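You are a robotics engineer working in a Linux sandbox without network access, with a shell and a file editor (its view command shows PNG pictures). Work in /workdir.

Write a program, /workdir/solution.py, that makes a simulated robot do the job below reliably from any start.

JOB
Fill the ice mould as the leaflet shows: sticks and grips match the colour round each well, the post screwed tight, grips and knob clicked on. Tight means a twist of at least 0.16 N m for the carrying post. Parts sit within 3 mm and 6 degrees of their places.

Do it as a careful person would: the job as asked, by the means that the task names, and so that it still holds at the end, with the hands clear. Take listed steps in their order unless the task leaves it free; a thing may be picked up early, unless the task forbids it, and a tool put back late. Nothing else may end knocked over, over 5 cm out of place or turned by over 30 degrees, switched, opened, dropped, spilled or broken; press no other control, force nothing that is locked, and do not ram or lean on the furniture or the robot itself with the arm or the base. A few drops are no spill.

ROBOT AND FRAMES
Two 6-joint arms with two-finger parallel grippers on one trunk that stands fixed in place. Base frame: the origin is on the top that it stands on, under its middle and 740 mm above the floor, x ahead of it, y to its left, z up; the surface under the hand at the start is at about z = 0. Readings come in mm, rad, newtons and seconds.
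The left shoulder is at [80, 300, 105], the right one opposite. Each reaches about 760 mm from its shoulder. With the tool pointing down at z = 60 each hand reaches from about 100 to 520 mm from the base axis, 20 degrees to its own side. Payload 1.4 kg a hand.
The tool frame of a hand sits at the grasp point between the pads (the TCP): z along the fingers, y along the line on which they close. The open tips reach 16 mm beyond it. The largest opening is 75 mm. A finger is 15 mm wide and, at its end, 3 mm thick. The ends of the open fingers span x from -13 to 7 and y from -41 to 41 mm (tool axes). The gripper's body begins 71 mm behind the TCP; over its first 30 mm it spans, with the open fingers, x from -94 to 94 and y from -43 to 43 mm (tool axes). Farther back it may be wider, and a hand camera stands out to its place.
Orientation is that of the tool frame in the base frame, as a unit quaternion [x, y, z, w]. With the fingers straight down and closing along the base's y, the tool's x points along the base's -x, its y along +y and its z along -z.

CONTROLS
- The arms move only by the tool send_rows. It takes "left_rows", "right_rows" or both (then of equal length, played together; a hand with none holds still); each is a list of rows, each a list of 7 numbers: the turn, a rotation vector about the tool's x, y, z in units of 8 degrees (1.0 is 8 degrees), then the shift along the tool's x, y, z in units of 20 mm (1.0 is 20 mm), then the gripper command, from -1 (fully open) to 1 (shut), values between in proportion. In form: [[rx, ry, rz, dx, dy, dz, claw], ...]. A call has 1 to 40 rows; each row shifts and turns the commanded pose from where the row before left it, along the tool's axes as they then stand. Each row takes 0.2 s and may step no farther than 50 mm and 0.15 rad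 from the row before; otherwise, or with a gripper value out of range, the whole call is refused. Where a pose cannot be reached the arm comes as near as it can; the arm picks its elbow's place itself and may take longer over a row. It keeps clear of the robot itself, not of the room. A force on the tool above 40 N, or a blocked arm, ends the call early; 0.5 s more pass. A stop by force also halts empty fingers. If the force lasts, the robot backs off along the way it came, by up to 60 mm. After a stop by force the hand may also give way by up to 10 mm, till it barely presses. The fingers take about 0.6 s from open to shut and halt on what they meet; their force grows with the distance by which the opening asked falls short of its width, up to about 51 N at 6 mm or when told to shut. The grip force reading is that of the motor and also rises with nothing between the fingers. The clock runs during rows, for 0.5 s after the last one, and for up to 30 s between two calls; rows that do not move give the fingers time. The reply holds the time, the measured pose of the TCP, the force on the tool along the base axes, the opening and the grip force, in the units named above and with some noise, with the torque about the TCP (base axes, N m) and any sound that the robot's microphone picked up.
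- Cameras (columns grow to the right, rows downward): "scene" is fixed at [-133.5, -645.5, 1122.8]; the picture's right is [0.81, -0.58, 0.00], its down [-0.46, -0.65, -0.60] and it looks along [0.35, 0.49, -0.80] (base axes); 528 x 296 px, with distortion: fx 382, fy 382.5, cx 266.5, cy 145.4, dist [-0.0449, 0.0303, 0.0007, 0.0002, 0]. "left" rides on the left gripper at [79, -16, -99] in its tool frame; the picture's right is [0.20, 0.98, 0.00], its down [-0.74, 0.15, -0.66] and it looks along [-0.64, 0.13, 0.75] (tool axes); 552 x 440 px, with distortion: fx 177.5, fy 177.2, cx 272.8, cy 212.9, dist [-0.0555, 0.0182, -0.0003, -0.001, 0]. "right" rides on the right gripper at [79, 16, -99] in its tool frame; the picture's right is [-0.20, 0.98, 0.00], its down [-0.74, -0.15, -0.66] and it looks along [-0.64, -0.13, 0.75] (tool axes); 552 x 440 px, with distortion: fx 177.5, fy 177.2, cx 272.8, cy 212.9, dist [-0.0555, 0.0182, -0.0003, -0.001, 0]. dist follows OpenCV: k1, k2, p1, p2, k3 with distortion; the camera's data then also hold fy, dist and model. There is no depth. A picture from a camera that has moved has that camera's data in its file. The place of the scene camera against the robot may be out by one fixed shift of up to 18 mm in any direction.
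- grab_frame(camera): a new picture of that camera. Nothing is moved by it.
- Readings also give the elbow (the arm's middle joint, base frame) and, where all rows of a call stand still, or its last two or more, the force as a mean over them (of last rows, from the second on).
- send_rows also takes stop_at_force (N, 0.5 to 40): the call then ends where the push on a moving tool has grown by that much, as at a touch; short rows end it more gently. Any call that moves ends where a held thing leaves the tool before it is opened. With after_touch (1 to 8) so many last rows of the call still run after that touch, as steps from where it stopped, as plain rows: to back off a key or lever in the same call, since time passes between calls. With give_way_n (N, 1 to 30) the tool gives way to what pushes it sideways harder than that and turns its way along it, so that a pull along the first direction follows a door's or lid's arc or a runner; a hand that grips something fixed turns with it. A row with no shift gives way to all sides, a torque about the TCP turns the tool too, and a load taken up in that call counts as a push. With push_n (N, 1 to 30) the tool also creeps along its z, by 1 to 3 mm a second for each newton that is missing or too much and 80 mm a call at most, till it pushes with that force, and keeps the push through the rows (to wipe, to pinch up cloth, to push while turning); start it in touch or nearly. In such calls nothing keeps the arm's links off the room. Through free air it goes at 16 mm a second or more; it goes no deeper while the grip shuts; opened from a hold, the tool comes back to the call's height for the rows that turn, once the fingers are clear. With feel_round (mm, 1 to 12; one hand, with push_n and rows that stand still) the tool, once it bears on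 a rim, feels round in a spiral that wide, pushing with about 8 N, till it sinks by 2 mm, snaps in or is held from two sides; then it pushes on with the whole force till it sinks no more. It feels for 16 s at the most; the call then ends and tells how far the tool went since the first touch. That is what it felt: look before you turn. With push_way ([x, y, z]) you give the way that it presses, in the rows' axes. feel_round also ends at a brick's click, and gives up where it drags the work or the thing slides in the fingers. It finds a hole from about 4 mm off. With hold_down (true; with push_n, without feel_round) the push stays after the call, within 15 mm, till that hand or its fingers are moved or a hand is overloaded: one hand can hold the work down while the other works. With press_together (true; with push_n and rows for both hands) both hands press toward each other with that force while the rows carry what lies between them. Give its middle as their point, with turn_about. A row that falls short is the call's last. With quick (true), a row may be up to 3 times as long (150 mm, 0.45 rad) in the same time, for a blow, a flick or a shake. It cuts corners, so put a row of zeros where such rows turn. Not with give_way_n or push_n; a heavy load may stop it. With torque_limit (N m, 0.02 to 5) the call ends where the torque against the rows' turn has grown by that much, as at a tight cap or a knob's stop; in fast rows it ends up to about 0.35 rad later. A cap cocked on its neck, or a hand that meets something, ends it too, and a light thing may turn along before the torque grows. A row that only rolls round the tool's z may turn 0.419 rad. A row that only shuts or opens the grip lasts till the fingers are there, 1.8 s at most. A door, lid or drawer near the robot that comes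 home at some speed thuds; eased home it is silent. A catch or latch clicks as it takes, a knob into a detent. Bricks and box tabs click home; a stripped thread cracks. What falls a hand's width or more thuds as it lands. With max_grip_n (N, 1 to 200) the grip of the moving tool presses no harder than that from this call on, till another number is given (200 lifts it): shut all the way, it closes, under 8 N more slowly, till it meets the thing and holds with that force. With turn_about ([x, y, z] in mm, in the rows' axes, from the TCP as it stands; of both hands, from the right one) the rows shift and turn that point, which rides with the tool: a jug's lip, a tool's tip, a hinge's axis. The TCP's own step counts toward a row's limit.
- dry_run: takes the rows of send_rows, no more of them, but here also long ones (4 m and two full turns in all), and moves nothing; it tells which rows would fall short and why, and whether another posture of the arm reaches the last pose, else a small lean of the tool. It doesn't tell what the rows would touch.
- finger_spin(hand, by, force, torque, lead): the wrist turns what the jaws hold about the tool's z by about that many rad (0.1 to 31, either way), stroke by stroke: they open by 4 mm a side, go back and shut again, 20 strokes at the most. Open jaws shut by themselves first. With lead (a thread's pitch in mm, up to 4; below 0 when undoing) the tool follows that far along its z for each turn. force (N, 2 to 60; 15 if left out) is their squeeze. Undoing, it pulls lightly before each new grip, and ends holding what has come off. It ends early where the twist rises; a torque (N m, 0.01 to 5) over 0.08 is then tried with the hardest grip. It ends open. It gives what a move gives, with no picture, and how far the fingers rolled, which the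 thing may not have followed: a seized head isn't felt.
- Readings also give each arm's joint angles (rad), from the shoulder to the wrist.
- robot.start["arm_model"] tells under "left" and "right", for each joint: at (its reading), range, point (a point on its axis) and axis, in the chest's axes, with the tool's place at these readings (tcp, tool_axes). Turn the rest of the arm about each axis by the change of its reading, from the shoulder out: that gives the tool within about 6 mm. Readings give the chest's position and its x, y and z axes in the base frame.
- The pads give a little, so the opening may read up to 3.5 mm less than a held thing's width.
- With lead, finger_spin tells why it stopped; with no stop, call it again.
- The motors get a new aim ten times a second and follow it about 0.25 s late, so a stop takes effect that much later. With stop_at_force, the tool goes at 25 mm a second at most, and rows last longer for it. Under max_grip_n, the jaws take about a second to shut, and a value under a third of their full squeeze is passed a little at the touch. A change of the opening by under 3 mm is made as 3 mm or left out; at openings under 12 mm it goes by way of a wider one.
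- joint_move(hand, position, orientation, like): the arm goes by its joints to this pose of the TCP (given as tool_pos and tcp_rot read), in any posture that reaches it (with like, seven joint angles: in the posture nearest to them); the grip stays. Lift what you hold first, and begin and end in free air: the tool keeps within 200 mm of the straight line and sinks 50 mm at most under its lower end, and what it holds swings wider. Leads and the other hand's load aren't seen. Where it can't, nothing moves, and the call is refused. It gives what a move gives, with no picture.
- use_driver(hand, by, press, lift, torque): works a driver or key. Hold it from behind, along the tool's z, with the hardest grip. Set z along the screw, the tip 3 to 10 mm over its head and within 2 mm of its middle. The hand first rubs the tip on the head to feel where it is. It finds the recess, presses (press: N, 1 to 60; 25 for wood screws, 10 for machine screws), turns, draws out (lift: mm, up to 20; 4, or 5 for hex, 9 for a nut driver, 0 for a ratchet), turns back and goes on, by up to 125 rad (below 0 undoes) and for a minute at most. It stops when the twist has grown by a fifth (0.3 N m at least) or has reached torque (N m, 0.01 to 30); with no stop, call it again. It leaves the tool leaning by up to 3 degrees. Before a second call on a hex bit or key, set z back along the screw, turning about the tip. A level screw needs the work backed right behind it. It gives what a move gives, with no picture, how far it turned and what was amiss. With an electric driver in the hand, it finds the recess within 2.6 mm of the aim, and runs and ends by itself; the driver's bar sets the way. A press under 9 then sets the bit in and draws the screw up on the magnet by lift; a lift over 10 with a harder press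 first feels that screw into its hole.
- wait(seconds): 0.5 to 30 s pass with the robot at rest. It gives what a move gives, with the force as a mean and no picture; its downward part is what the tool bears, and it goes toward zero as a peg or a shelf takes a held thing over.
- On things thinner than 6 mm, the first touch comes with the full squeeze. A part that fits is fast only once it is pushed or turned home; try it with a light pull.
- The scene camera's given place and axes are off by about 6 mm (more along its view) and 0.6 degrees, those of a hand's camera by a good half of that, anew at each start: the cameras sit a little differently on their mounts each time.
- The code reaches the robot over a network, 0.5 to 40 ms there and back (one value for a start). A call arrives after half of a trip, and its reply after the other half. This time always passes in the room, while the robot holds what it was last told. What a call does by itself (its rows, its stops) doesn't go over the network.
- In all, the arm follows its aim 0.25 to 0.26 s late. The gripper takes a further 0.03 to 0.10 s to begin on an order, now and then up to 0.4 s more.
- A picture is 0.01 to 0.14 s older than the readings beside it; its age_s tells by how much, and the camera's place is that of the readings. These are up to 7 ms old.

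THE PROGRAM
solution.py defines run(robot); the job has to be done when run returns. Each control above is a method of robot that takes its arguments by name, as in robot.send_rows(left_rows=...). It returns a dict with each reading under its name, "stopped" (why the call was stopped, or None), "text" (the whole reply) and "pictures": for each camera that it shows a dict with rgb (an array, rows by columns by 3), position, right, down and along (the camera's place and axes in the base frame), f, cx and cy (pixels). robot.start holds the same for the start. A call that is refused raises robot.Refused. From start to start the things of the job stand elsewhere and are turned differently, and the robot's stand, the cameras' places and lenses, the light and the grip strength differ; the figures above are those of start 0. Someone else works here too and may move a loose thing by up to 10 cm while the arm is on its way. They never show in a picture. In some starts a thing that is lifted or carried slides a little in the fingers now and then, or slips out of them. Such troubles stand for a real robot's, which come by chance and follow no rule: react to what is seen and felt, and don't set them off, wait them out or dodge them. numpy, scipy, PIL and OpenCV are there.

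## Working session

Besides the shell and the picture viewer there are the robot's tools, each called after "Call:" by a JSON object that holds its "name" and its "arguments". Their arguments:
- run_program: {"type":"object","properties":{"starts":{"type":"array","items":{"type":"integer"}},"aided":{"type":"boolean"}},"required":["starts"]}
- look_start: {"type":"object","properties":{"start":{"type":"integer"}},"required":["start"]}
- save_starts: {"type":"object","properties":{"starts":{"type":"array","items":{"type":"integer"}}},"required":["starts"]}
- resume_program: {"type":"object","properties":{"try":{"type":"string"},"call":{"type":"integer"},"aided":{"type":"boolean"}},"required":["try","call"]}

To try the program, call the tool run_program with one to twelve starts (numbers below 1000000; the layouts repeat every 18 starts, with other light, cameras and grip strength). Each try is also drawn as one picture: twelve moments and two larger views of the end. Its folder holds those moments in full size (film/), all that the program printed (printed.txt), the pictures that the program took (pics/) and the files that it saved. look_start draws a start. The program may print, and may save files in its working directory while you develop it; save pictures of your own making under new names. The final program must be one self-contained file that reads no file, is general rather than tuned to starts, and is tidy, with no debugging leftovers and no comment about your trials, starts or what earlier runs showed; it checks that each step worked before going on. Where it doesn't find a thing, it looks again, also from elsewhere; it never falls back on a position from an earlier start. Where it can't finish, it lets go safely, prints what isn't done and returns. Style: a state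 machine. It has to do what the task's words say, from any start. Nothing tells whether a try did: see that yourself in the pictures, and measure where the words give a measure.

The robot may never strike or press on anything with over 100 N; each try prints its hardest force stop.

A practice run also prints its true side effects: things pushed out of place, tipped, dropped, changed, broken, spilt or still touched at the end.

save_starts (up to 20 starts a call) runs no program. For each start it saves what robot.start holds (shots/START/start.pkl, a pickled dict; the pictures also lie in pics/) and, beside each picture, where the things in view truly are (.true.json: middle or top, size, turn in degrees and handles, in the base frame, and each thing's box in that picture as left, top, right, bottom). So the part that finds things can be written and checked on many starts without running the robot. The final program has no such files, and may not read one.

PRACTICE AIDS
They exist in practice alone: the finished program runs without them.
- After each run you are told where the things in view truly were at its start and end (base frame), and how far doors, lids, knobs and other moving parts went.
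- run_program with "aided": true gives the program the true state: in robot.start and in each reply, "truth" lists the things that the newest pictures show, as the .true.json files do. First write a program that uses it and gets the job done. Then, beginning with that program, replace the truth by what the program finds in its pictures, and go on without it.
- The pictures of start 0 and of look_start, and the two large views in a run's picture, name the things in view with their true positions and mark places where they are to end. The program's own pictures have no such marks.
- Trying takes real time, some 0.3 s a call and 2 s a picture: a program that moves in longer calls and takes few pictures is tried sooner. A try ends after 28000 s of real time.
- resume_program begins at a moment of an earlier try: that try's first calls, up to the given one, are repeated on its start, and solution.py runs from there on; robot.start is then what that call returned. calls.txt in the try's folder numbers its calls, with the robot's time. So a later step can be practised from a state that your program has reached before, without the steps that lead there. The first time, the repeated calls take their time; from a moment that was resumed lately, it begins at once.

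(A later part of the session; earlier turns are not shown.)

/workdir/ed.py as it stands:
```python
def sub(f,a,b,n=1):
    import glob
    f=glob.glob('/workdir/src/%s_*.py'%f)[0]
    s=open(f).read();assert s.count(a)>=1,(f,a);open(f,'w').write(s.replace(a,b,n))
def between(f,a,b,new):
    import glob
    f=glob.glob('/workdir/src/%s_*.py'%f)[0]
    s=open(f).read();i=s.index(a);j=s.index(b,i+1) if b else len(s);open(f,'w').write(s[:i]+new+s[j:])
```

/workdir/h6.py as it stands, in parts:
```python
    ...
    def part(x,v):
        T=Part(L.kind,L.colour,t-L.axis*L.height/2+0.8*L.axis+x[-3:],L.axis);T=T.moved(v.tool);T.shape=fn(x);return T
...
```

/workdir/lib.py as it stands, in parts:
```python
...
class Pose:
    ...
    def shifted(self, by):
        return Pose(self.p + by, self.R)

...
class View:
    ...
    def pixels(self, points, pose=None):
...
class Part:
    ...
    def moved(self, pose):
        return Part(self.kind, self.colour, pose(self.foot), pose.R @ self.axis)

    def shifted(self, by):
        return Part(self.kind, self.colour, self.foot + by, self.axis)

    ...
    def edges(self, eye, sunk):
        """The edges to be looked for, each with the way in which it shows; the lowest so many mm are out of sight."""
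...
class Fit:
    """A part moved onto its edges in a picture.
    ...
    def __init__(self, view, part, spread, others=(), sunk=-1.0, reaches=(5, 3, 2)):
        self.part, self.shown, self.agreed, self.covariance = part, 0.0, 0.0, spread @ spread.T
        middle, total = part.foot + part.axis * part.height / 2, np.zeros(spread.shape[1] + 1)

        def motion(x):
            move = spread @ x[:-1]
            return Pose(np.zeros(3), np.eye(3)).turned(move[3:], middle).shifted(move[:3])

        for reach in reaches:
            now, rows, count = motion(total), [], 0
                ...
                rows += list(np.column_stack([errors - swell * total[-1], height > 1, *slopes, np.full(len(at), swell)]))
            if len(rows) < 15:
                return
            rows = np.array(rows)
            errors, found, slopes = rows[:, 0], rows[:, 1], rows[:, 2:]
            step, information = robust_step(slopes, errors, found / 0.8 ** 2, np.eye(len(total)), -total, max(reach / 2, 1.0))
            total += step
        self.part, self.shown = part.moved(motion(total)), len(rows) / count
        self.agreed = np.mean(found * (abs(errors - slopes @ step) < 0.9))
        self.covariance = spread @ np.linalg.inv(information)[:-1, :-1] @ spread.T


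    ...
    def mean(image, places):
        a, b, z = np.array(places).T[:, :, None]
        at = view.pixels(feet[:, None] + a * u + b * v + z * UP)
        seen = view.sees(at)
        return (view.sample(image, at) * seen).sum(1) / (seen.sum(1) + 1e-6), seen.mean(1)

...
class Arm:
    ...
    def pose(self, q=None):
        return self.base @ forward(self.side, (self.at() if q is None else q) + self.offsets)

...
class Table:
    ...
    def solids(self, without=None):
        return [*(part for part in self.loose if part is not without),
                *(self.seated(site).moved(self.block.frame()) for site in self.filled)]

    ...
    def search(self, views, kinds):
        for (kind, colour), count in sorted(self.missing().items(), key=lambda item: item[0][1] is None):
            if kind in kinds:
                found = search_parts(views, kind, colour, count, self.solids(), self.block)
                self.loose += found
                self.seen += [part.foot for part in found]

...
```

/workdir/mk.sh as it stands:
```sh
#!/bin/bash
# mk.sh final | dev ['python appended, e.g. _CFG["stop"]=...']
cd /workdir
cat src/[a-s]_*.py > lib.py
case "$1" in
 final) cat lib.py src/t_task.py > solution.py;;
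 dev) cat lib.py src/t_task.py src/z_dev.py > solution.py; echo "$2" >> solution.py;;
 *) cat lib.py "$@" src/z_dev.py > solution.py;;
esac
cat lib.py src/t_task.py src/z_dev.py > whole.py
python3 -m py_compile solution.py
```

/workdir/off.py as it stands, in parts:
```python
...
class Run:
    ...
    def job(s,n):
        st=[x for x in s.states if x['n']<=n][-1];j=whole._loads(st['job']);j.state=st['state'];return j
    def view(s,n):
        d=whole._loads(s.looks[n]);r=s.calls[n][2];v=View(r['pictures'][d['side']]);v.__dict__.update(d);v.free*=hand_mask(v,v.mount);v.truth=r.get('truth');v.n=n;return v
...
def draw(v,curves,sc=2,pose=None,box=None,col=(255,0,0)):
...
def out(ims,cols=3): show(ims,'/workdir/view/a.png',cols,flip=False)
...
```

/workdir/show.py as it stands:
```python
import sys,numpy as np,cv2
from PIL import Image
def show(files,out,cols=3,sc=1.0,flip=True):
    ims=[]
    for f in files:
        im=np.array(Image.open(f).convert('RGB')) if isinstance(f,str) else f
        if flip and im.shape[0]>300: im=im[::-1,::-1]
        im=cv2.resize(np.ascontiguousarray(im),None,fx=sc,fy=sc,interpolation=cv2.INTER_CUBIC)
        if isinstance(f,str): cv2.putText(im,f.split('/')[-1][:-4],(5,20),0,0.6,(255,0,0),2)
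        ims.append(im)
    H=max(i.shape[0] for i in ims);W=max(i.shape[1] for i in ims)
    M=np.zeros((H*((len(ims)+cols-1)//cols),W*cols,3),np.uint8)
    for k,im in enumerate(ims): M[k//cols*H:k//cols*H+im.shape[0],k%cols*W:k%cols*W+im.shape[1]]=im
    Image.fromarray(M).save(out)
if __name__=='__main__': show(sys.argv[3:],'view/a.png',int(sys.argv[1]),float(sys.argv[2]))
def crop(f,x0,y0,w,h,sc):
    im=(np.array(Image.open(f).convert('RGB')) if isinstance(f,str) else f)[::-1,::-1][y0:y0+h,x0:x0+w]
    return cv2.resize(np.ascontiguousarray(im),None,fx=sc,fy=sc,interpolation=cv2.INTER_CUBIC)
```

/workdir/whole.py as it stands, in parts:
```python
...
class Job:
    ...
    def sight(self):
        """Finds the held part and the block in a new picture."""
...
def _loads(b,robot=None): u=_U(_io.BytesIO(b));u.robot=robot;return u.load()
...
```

```bash
cd /workdir && grep -B12 -A22 "along -16.5" runs/021_start1/log.txt | cut -c1-200; grep -B8 -A12 "along -4.6" runs/020_start25/log.txt | cut -c1-200;  grep -h "^PICK\|^ALIGN\|^CARRY\|^CHECK\|^LOWER" runs/019*/log.txt | cut -c1-70 | sort | uniq -c | sort -rn | head -20
```

```text
      fit[pick] orange stick shown 1.00 agreed 0.64 moved [2.18 0.25 0.08]
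      fit[pick] orange stick shown 1.00 agreed 0.83 moved [-0.32  0.64  0.23]
      #313 jaws (0,) gap 20.1 moved [ 0.17 -0.03 -0.11] F [ 1.  -0.1  4.2] T [-0.07  0.14 -0.13]
      #314 follow* err [ 1.11 -0.11  0.82] rot 2 F [ 0.2 -0.3 -4.3] T [-0.02 -0.1  -0.01] gap 20.1
      load moved along -0.5 across -0.9 y -0.1
      load [18.68 -0.26 58.43] [-0.37  0.   -0.93]
#315 t=200 CARRY 
      #317 follow err [-6.54  7.5  -2.56] rot 43 F [-6.8 10.6 -5.3] T [0.1  0.05 0.09] gap 20.1
#317 t=205 ALIGN 
      #318 sight dblock [ 1.02 -1.7   1.03] tilt [ 5. -1.] offset [-4.04 14.22 47.55] true-seen [0.68 0.16 0.68] tilt 3
      #320 sight dblock [-0.79  0.83 -0.18] tilt [ 7. -2.] offset [-0.44  2.06 35.16] true-seen [-0.53  0.82  1.45] tilt 1
      #322 sight dblock [1.05 0.52 0.01] tilt [ 5. -3.] offset [-1.83  0.74 37.62] true-seen [-0.76  1.62  1.72] tilt 1
      load moved along -16.5 across -0.1 y -0.3
      #324 sight dblock [ 0.03 -0.18 -0.05] tilt [ 4. -3.] offset [-0.88  1.43 20.13] true-seen [-0.23  1.54 18.2 ] tilt 1
#324 t=211 CARRY 
#324 t=211 SET_DOWN 
      #343 follow* err [-1.02 -0.68 -0.79] rot 13 F [0.6 0.  3.7] T [ 0.11  0.16 -0.09] gap 20.1
      #344 jaws (36,) gap 36.0 moved [-0.1  -0.18  0.01] F [1.4 0.6 3.6] T [ 0.11  0.15 -0.05]
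      #345 follow* err [1.24 0.03 0.43] rot 2 F [-3.7  1.  -5. ] T [ 0.   -0.15  0.02] gap 36.0
#349 t=221 PICK left orange stick at [242.23 282.2    5.83] -> Site(kind='stick', well=5) merit 17 lean 22
      fit[pick] orange stick shown 1.00 agreed 0.68 moved [ 0.93  1.15 -0.1 ]
      fit[pick] orange stick shown 1.00 agreed 0.84 moved [ 0.06 -0.37 -0.25]
      #355 jaws (0,) gap 20.1 moved [ 0.06  0.19 -0.03] F [-0.7 -1.6  4.4] T [0.06 0.13 0.09]
      #356 follow* err [ 0.48 -0.03  1.5 ] rot 14 F [-0.9  0.6 -4.1] T [-0.02 -0.14  0.02] gap 20.1
      load moved along -0.6 across -1.2 y -0.2
      load [18.75 -0.15 58.73] [-0.37 -0.   -0.93]
#357 t=228 CARRY 
#359 t=233 ALIGN 
      #360 sight dblock [-0.26 -0.58  1.11] tilt [ 6. -4.] offset [-1.41  0.66 49.81] true-seen [-0.3   1.62  0.55] tilt 0
      #362 sight dblock [-0.7   0.05  0.1 ] tilt [ 7. -0.] offset [-0.26  2.4  35.51] true-seen [0.44 0.38 1.75] tilt 1
      #364 sight dblock [ 1.01  1.02 -0.12] tilt [ 5. -2.] offset [-0.8   1.37 36.66] true-seen [-0.42  0.58  1.76] tilt 1
      #366 sight dblock [-0.12 -0.06 -0.06] tilt [ 5. -3.] offset [-0.56  0.62 37.12] true-seen [0.02 1.21 1.32] tilt 1
#366 t=239 LOWER 
      #367 follow* err [-0.54 -0.43 -0.72] rot 5 F [  7.5 -11.3   3.2] T [0.18 0.05 0.  ] gap 20.1
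      #368 follow* err [-0.07 -0.63  0.06] rot 5 F [ 5.7 -9.8  2. ] T [0.15 0.03 0.03] gap 20.1
      fit[pick] green stick shown 1.00 agreed 0.80 moved [-0.88 -0.68  0.2 ]
      fit[pick] green stick shown 0.96 agreed 0.90 moved [1.09 0.17 0.83]
      #446 jaws (0,) gap 19.8 moved [ 0.98  0.22 -0.21] F [1.4 0.3 4.9] T [ 0.16  0.03 -0.06]
      #447 follow* err [ 0.52 -0.65 -0.44] rot 2 F [ 0.6 -0.3 -4.2] T [-0.03 -0.11 -0.02] gap 19.8
      load moved along 0.2 across -1.2 y -0.2
      load [10.48 -0.15 59.51] [-0.24  0.   -0.97]
#448 t=576 CARRY 
#450 t=580 ALIGN 
      load moved along -4.6 across 1.2 y 0.3
      #451 sight dblock [ 2.06  0.85 -0.46] tilt [ 3. -2.] offset [-2.07 -4.64 46.81] true-seen [-1.81  1.81  4.49] tilt 2
#451 t=580 CARRY 
#453 t=583 ALIGN 
      #454 sight dblock [-0.89 -1.26 -0.56] tilt [ 7. -0.] offset [-0.54  1.65 52.29] true-seen [-2.16  1.75  4.22] tilt 1
      #456 sight dblock [ 1.3   1.06 -0.29] tilt [ 5. -2.] offset [-3.12 -1.16 34.2 ] true-seen [-1.42  1.19  3.92] tilt 1
      #458 sight dblock [-0.   -0.56  0.6 ] tilt [3. 1.] offset [-1.32 -0.01 34.59] true-seen [-1.47  0.84  3.84] tilt 1
#458 t=586 LOWER 
      #459 follow* err [-1.74  2.41  7.37] rot 8 F [ 7.6 -8.   5.8] T [ 0.09  0.2  -0.08] gap 19.8
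      #460 follow* err [-0.91 -0.16 24.37] rot 30 F [ 2.2 -3.  18.4] T [0.4  0.23 0.07] gap 20.0
#460 t=590 RELEASE 
      #461 jaws (36,) gap 36.1 moved [  0.39   0.41 -28.17] F [-1.   1.2  1.6] T [0.19 0.   0.07]
      #462 follow* err [-0.74  0.76 -0.73] rot 5 F [-9.5  8.3 -6.2] T [-0.11 -0.06  0.07] gap 36.1
     20 ALIGN: the tube can't be made out in the hand
      7 LOWER: the purple grip doesn't go on
      6 PICK: the orange stick isn't where it was
      6 ALIGN: the orange stick can't be brought over its place
      4 LOWER: the knob doesn't go on
      4 ALIGN: the tube can't be brought over its place
      2 PICK: the right arm was held up: stopped in row 5 (right hand): the he
      2 PICK: the green stick isn't where it was
      1 PICK: the tube isn't where it was
      1 PICK: the tube can't be made out in the hand
      1 PICK: the purple stick isn't where it was
      1 LOWER: the orange stick doesn't go in
      1 CARRY: the right arm didn't get to its place
      1 CARRY: the left arm didn't get to its place
      1 ALIGN: the knob can't be made out in the hand
```

```bash
cd /workdir && for f in runs/019*/log.txt runs/02[01]*/log.txt; do python3 - $f <<'E'
import sys,re
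f=sys.argv[1];st=what='';k=0;first=False;out=[];mv=0
for l in open(f):
    m=re.match(r'#(\d+) t=\d+ (\w+) ?(.*)',l)
    if m:
        st=m[2]
        if st=='PICK': what=' '.join(m[3].split()[1:3]);k+=1;touched=False;mv=0;said=False
        if st=='LOWER': touched=True
    m=re.search(r'load moved along (\S+)',l)
    if m: mv+=float(m[1])
    m=re.search(r'#(\d+) sight.*true-seen \[(.*)\] tilt (\d+)',l)
    if m and not touched and not said:
        d=[float(x) for x in m[2].split()]
        if abs(d[0])<15 and abs(d[1])<15 and (abs(d[2]+mv)>2.8 or int(m[3])>3): out.append('#%s pick%d %s true slide %.1f (model %.1f) tilt %s'%(m[1],k,what,d[2]+mv,mv,m[3]));said=True
if out: print(f.split('/')[1],'; '.join(out))
E
done
```

```text
019_start11 #151 pick3 tube at true slide -25.3 (model 0.0) tilt 1
019_start13 #276 pick9 orange stick true slide -3.8 (model 0.0) tilt 21; #310 pick11 purple stick true slide -3.0 (model 0.0) tilt 24; #346 pick12 purple stick true slide 3.3 (model 0.0) tilt 1; #537 pick21 knob at true slide -3.6 (model 0.0) tilt 5
019_start2 #173 pick3 tube at true slide -3.4 (model 0.0) tilt 8
019_start3 #155 pick2 tube at true slide -6.3 (model 0.0) tilt 1
019_start4 #170 pick4 tube at true slide -3.1 (model 0.0) tilt 2; #226 pick5 tube at true slide -3.5 (model 0.0) tilt 1; #262 pick6 tube at true slide -4.3 (model 0.0) tilt 4
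019_start8 #191 pick5 tube at true slide -4.3 (model 0.0) tilt 1
020_start28 #80 pick1 post at true slide -2.9 (model 0.7) tilt 1
020_start32 #189 pick4 tube at true slide -3.0 (model 0.0) tilt 2
020_start35 #213 pick3 tube at true slide -4.2 (model -0.5) tilt 0
```

```bash
cd /workdir && python3 - <<'E'
import pickle
for name,a,b in(('019_start1',64,70),('019_start4',51,56)):
    f=open('runs/%s/rec.pkl'%name,'rb');n=0;pickle.load(f)
    while n<b:
        x=pickle.load(f)
        if x[0]=='note': continue
        n+=1
        if n>=a:
            r=x[2];T=[t for t in r.get('truth') or [] if 'post' in t['name']]
            rows=x[1].get('right_rows')
            print(n,x[0],r.get('time'),r.get('right_tool_pos'),r.get('right_finger_gap'),r.get('right_finger_force'),r.get('heard'),[(t['centre'],t['tilt']) for t in T],[[round(20*v,1) for v in row[3:6]] for row in rows] if rows else '')
E
sed -n '/^#66 /,/^#75 /p' runs/019_start1/log.txt | cut -c1-200 | head; ls runs | tr '\n' ' ' | cut -c1-1500
```

```text
64 grab_frame None None None None None [([351.0, -287.0, 61.0], 0)] 
65 send_rows 122.1 [347.4, -286.8, 97.7] 26.9 52.7 None [([351.0, -287.0, 61.0], 0)] [[0.0, 0.0, 0.0]]
66 send_rows 124.2 [351.0, -286.9, 138.0] 10.9 53.9 None [([354.0, -287.0, 75.0], 1)] [[-7.1, -1.2, -25.2], [-2.4, -0.2, -10.5], [-2.1, -0.1, -5.3], [-1.9, -0.2, -8.4], [0.0, 0.0, 0.0]]
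67 send_rows 125.3 [351.0, -287.1, 138.0] 26.9 0.1 None [([301.0, -273.0, 34.0], 82)] [[0.0, 0.0, 0.0]]
68 send_rows 126.8 [352.0, -288.7, 184.4] 26.9 0.0 None [([301.0, -273.0, 34.0], 82)] [[-3.8, -5.0, -11.0], [-3.3, -0.3, -14.0], [-3.0, -0.3, -13.0], [-1.6, -0.2, -6.9], [0.0, 0.0, 0.0]]
69 joint_move 127.6 [351.7, -288.3, 184.5] 26.9 0.1 None [([301.0, -273.0, 34.0], 82)] 
70 send_rows 129.7 [337.7, -229.3, 176.6] 26.9 0.1 None [([301.0, -273.0, 34.0], 82)] [[1.5, 11.8, -1.6], [4.7, 14.0, 0.3], [6.2, 16.4, 0.2], [3.6, 9.0, 0.1], [2.1, 5.0, 0.0], [1.2, 2.7, 0.0], [0.0, 0.0, 0.0]]
51 grab_frame None None None None None [([439.0, -337.0, 61.0], 0)] 
52 send_rows 89.7 [435.8, -337.3, 98.2] 26.8 56.1 None [([439.0, -337.0, 61.0], 0)] [[0.0, 0.0, 0.0]]
53 send_rows 92.0 [439.3, -337.3, 141.9] 0.0 42.1 None [([438.0, -337.0, 61.0], 0)] [[-15.5, 2.5, -32.6], [-3.8, 0.5, -10.2], [-0.3, -0.1, 1.5], [-2.9, 0.4, -7.9], [0.0, 0.0, 0.0]]
54 send_rows 93.5 [439.8, -337.5, 186.0] 0.0 42.5 None [([439.0, -337.0, 61.0], 0)] [[-3.6, 0.1, -8.7], [-5.4, 0.7, -14.2], [-4.3, 0.6, -11.4], [-2.3, 0.3, -6.0], [0.0, 0.0, 0.0]]
55 joint_move 94.2 [439.3, -337.3, 186.1] 0.0 42.3 None [([439.0, -337.0, 61.0], 0)] 
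56 send_rows 95.1 [439.3, -337.5, 186.1] 40.0 0.0 None [([439.0, -337.0, 61.0], 0)] [[0.0, 0.0, 0.0]]
#66 t=124 RECOVER 
      #67 jaws (26.9,) gap 26.9 moved [ 0.  -0.3  0. ] F [0.2 1.  1.3] T [ 0.   -0.03  0.04]
      #68 follow* err [1.07 0.39 1.11] rot 4 F [-6.6  0.9 -5. ] T [ 0.03 -0.16 -0.04] gap 26.9
#69 t=128 SURVEY 
SURVEY: not found: post
#79 t=146 RECOVER 
      #80 follow* err [0.2  0.52 0.57] rot 5 F [-6.5 -4.2 -6.5] T [ 0.04 -0.07  0.01] gap 26.9
#80 t=149 SURVEY 
SURVEY: not found: post
#90 t=172 RECOVER 
002_start1 003_start3 004_start3 005_start3 006_start3 007_start4 007_start9 008_start0 008_start16 008_start2 008_start8 009_start0 010_start0 011_start0 012_start0 013_start0 014_start0 015_start0 016_start1 017_start1 018_start1 018_start10 018_start11 018_start12 018_start13 018_start14 018_start15 018_start2 018_start3 018_start5 018_start6 018_start7 019_start0 019_start1 019_start11 019_start13 019_start14 019_start2 019_start3 019_start4 019_start5 019_start8 020_start20 020_start22 020_start24 020_start25 020_start26 020_start27 020_start28 020_start30 020_start32 020_start33 020_start34 020_start35 021_start0 021_start1 021_start11 021_start12 021_start14 021_start16 021_start17 021_start2 021_start3 021_start5 021_start7 021_start9 
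```

```bash
cd /workdir && export OMP_NUM_THREADS=1; cat > p3.py <<'E'
from off import *
rows=[]
for name in sys.argv[2:]:
    R=Run(name);sts=[(x['n'],x['state']) for x in R.states];base={}
    for n in R.looks:
        d=whole._loads(R.looks[n])
        if not d['load']: continue
        prev=[s for k,s in sts if k<n];k=len(prev)-1-prev[::-1].index('PICK');since=prev[k:]
        if 'LOWER' in since or 'SET_DOWN' in since or len(since)>6: continue
        load=base.setdefault(k,d['load'])
        v=R.view(n);j=R.job(n-1);tool=v.tool;part=load.moved(tool);y=tool.R[:,1];so=j.table.solids()
        ax=np.array([np.cross(y,part.axis),y,part.axis]).T;sp=np.vstack([ax*[0.6,0.4,1.2],np.zeros((3,3))]);out=[]
        for s in np.arange(-5,6)*3.5:
            f=Fit(v,part.shifted(s*part.axis),sp,so);out.append((f.agreed,f.shown,(f.part.foot-part.foot)@part.axis))
        rows.append((name,n,load.kind,load.colour,since[-1],np.array(out)))
pickle.dump(rows,open(sys.argv[1],'wb'))
E
A=($(ls runs | grep '^02[01]' | grep -v png)); time (python3 p3.py /tmp/pa.pkl ${A[@]:0:9} & python3 p3.py /tmp/pb.pkl ${A[@]:9:15}; wait)
cat > p4.py <<'E'
import pickle,numpy as np
R=pickle.load(open('/tmp/pa.pkl','rb'))+pickle.load(open('/tmp/pb.pkl','rb'))
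def old(stay,sl):
    b=max(sl,key=lambda f:f[0]*(f[1]>.15));return b if b[1]>.15 and b[0]>max(.6,stay[0]+.1) else None
def mk(w,m,lo):
    def rule(stay,sl):
        sc=lambda f:f[1]*(f[0]-w)
        b=max(sl,key=sc);return b if b[1]>.15 and b[0]>max(lo,stay[0]+m) and sc(b)>sc(stay)+0.01 else None
    return rule
for nm,rule in [('old',old)]+[('w%.1f m%.2f lo%.2f'%a,mk(*a)) for a in((0,.1,.6),(.3,.1,.6),(.5,.1,.6),(.3,.1,.7),(.3,.15,.7),(.3,.05,.7),(.5,.13,.72))]:
    line='%-18s'%nm
    for kind in('post','tube','stick','grip','knob'):
        r=[x for x in R if x[2]==kind];res=[]
        for s in range(4):
            bad=0
            for x in r:
                o=x[5];i=5+s;b=rule(o[i],[o[i-k] for k in(1,2,3,4,-1)]);e=3.5*s if b is None else b[2]
                bad+=abs(e)>3
            res.append(bad if s==0 else round(100*bad/len(r)))
        line+=' | %s(%d) %s'%(kind[:2],len(r),res)
    print(line)
E
python3 p4.py
```

```text
old                | po(44) [0, 75, 30, 20] | tu(378) [np.int64(0), 97, 20, 17] | st(358) [np.int64(4), 85, 20, 20] | gr(317) [np.int64(0), 100, 86, 3] | kn(28) [0, 100, 11, 11]
w0.0 m0.10 lo0.60  | po(44) [0, 75, 32, 18] | tu(378) [np.int64(0), 97, 20, 17] | st(358) [np.int64(7), 85, 21, 19] | gr(317) [np.int64(0), 100, 86, 3] | kn(28) [0, 100, 11, 11]
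w0.3 m0.10 lo0.60  | po(44) [0, 75, 32, 18] | tu(378) [np.int64(0), 97, 20, 17] | st(358) [np.int64(6), 85, 21, 19] | gr(317) [np.int64(0), 100, 86, 3] | kn(28) [0, 100, 11, 11]
w0.5 m0.10 lo0.60  | po(44) [0, 75, 30, 16] | tu(378) [np.int64(0), 97, 20, 17] | st(358) [np.int64(4), 85, 20, 20] | gr(317) [np.int64(0), 100, 86, 3] | kn(28) [0, 100, 11, 11]
w0.3 m0.10 lo0.70  | po(44) [0, 80, 52, 41] | tu(378) [np.int64(0), 98, 33, 29] | st(358) [np.int64(4), 86, 21, 20] | gr(317) [np.int64(0), 100, 86, 3] | kn(28) [0, 100, 21, 21]
w0.3 m0.15 lo0.70  | po(44) [0, 91, 75, 70] | tu(378) [0, 99, 33, 29] | st(358) [np.int64(4), 90, 29, 27] | gr(317) [0, 100, 86, 4] | kn(28) [0, 100, 21, 21]
w0.3 m0.05 lo0.70  | po(44) [0, 80, 43, 36] | tu(378) [np.int64(0), 97, 33, 29] | st(358) [np.int64(4), 71, 15, 14] | gr(317) [np.int64(0), 97, 78, 2] | kn(28) [0, 100, 21, 21]
w0.5 m0.13 lo0.72  | po(44) [0, 91, 70, 66] | tu(378) [0, 99, 37, 33] | st(358) [np.int64(3), 90, 25, 25] | gr(317) [0, 100, 86, 3] | kn(28) [0, 100, 29, 29]
real	3m55.407s
user	6m35.118s
sys	0m3.856s
```

```bash
cd /workdir && export OMP_NUM_THREADS=1; cat > p5.py <<'E'
from off import *
R_=pickle.load(open('/tmp/pa.pkl','rb'))+pickle.load(open('/tmp/pb.pkl','rb'))
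def old(stay,sl):
    b=max(sl,key=lambda f:f[0]*(f[1]>.15));return b if b[1]>.15 and b[0]>max(.6,stay[0]+.1) else None
ims=[]
for x in R_:
    o=x[5];b=old(o[5],[o[5-k] for k in(1,2,3,4,-1)])
    if b is not None and abs(b[2])>3:
        print(x[:5],o[5],b);v=Run(x[0]).view(x[1]);p=v.load.moved(v.tool);c=v.pixels(p.foot+30*p.axis)
        ims.append(draw(v,[],4,box=(c[0],c[1],130,130)))
        ims.append(draw(v,[e[1][0][::2] for e in p.edges(v.pose.p,-1)],4,box=(c[0],c[1],130,130),col=None))
out(ims,4)
E
python3 p5.py
```

```text
('020_start25', 451, 'stick', 'green', 'ALIGN') [ 0.61  0.52 -0.37] [ 0.81  0.55 -5.65]
('020_start25', 471, 'stick', 'orange', 'PICK') [ 0.48  0.24 -0.09] [ 0.74  0.22 -4.13]
('020_start26', 344, 'stick', 'green', 'ALIGN') [0.75 0.65 0.11] [0.93 0.59 3.16]
('020_start33', 422, 'stick', 'orange', 'PICK') [0.48 0.24 0.  ] [  0.62   0.26 -10.49]
```

View /workdir/view/a.png

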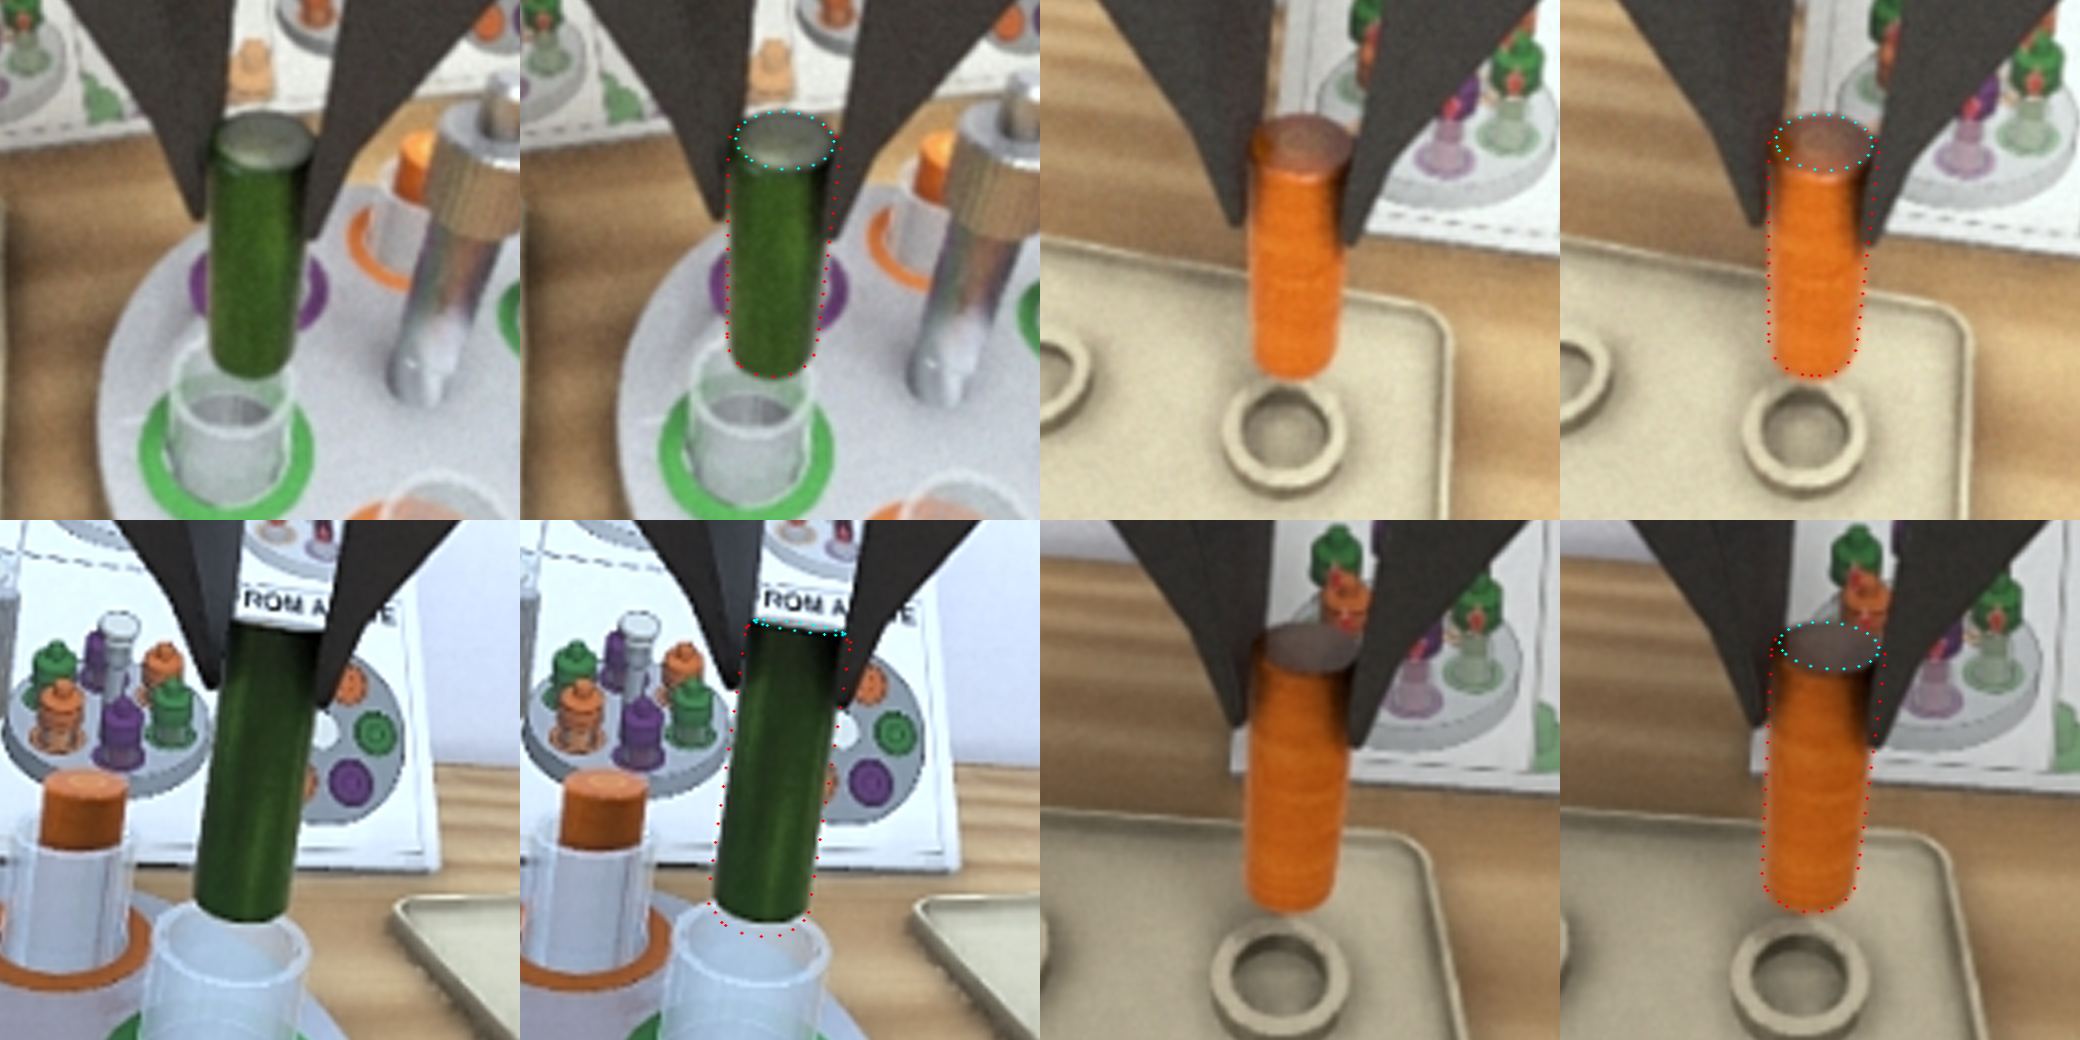

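```bash
cd /workdir && export OMP_NUM_THREADS=1; python3 - <<'E'
from ed import *
sub('c',"""        self.agreed = np.mean(found * (abs(errors - slopes @ step) < 0.9))
""","""        fitting = found * (abs(errors - slopes @ step) < 0.9)
        self.agreed, self.ends_agreed = np.mean(fitting), np.average(fitting, weights=abs(slopes[:, 2]))
""")
sub('c',"self.part, self.shown, self.agreed, self.covariance = part, 0.0, 0.0, spread @ spread.T","self.part, self.shown, self.agreed, self.ends_agreed, self.covariance = part, 0.0, 0.0, 0.0, spread @ spread.T")
E
./mk.sh dev ''; sed -i 's/so=j.table.solids()/so=j.table.solids(j.move.part)/; s/(f.part.foot-part.foot)@part.axis))/(f.part.foot-part.foot)@part.axis,f.ends_agreed))/' p3.py
A=($(ls runs | grep '^02[01]' | grep -v png)); (python3 p3.py /tmp/pa.pkl ${A[@]:0:8} & python3 p3.py /tmp/pb.pkl ${A[@]:8:16}; wait)
cat > p4.py <<'E'
import pickle,numpy as np
R=pickle.load(open('/tmp/pa.pkl','rb'))+pickle.load(open('/tmp/pb.pkl','rb'))
def mk(c,m,lo):
    def rule(stay,sl):
        b=max(sl,key=lambda f:f[c]*(f[1]>.15));return b if b[1]>.15 and b[c]>max(lo,stay[c]+m) else None
    return rule
for a in((0,.1,.6),(0,.2,.6),(3,.1,.6),(3,.2,.6),(3,.3,.6),(3,.2,.7),(3,.3,.7),(3,.25,.5),(3,.4,.5)):
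    line='%-16s'%(a,);rule=mk(*a)
    for kind in('post','tube','stick','grip','knob'):
        r=[x for x in R if x[2]==kind];res=[]
        for s in range(4):
            bad=0
            for x in r:
                o=x[5];i=5+s;b=rule(o[i],[o[i-k] for k in(1,2,3,4,-1)]);e=3.5*s if b is None else b[2]
                bad+=int(abs(e)>3.3)
            res.append(bad if s==0 else round(100*bad/len(r)))
        line+=' | %s %s'%(kind[:2],res)
    print(line)
for kind in('post','tube','stick','grip','knob'):
    O=np.array([x[5] for x in R if x[2]==kind]);print(kind,'ends',np.median(O[:,:,3],0).round(2),'p5 at 0',np.percentile(O[:,5,3],5).round(2),'final',np.median(O[:,:,2],0).round(1))
E
python3 p4.py
```

```text
(0, 0.1, 0.6)    | po [0, 84, 32, 20] | tu [0, 98, 21, 16] | st [3, 88, 8, 6] | gr [0, 100, 86, 3] | kn [0, 100, 11, 11]
(0, 0.2, 0.6)    | po [0, 100, 93, 73] | tu [0, 98, 22, 16] | st [0, 96, 34, 26] | gr [0, 100, 86, 3] | kn [0, 100, 11, 11]
(3, 0.1, 0.6)    | po [0, 66, 14, 14] | tu [0, 97, 21, 15] | st [4, 82, 11, 12] | gr [0, 98, 81, 1] | kn [0, 100, 7, 7]
(3, 0.2, 0.6)    | po [0, 82, 25, 20] | tu [0, 98, 21, 15] | st [2, 87, 19, 17] | gr [0, 100, 85, 2] | kn [0, 100, 7, 7]
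(3, 0.3, 0.6)    | po [0, 89, 55, 34] | tu [0, 98, 21, 16] | st [0, 94, 39, 41] | gr [0, 100, 86, 3] | kn [0, 100, 7, 7]
(3, 0.2, 0.7)    | po [0, 82, 48, 48] | tu [0, 98, 26, 20] | st [1, 91, 56, 56] | gr [0, 100, 85, 3] | kn [0, 100, 21, 21]
(3, 0.3, 0.7)    | po [0, 89, 64, 50] | tu [0, 99, 26, 20] | st [0, 96, 63, 62] | gr [0, 100, 86, 3] | kn [0, 100, 21, 21]
(3, 0.25, 0.5)   | po [0, 86, 39, 25] | tu [0, 98, 19, 13] | st [0, 89, 24, 25] | gr [0, 100, 85, 3] | kn [0, 100, 0, 0]
(3, 0.4, 0.5)    | po [0, 95, 73, 68] | tu [0, 98, 24, 15] | st [0, 97, 60, 64] | gr [0, 100, 86, 3] | kn [0, 100, 7, 11]
post ends [0.3  0.28 0.28 0.33 0.6  0.7  0.61 0.43 0.37 0.4  0.48] p5 at 0 0.49 final [-15.8 -13.3 -10.   -5.8  -0.7   0.2   0.9   5.9   9.4  15.5  18.1]
tube ends [0.14 0.17 0.2  0.24 0.87 0.88 0.88 0.16 0.16 0.16 0.18] p5 at 0 0.14 final [-17.5 -13.5 -10.5  -7.   -0.2   0.1   0.4   7.   10.2  14.   17.4]
stick ends [0.27 0.29 0.31 0.35 0.66 0.67 0.67 0.36 0.38 0.33 0.33] p5 at 0 0.52 final [-17.9 -13.1 -11.   -6.8  -1.4  -0.7   0.3   8.    9.5  13.5  17.1]
grip ends [0.07 0.13 0.25 0.35 0.94 0.95 0.95 0.92 0.12 0.1  0.1 ] p5 at 0 0.78 final [-16.6 -12.7  -8.3  -6.   -0.1   0.5   1.1   1.9   9.6  13.2  16.7]
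knob ends [0.05 0.07 0.08 0.11 0.81 0.81 0.8  0.05 0.15 0.26 0.23] p5 at 0 0.57 final [-18.1 -13.9  -9.7  -6.3  -0.6  -0.3  -0.    6.6  11.   14.6  15.6]
```

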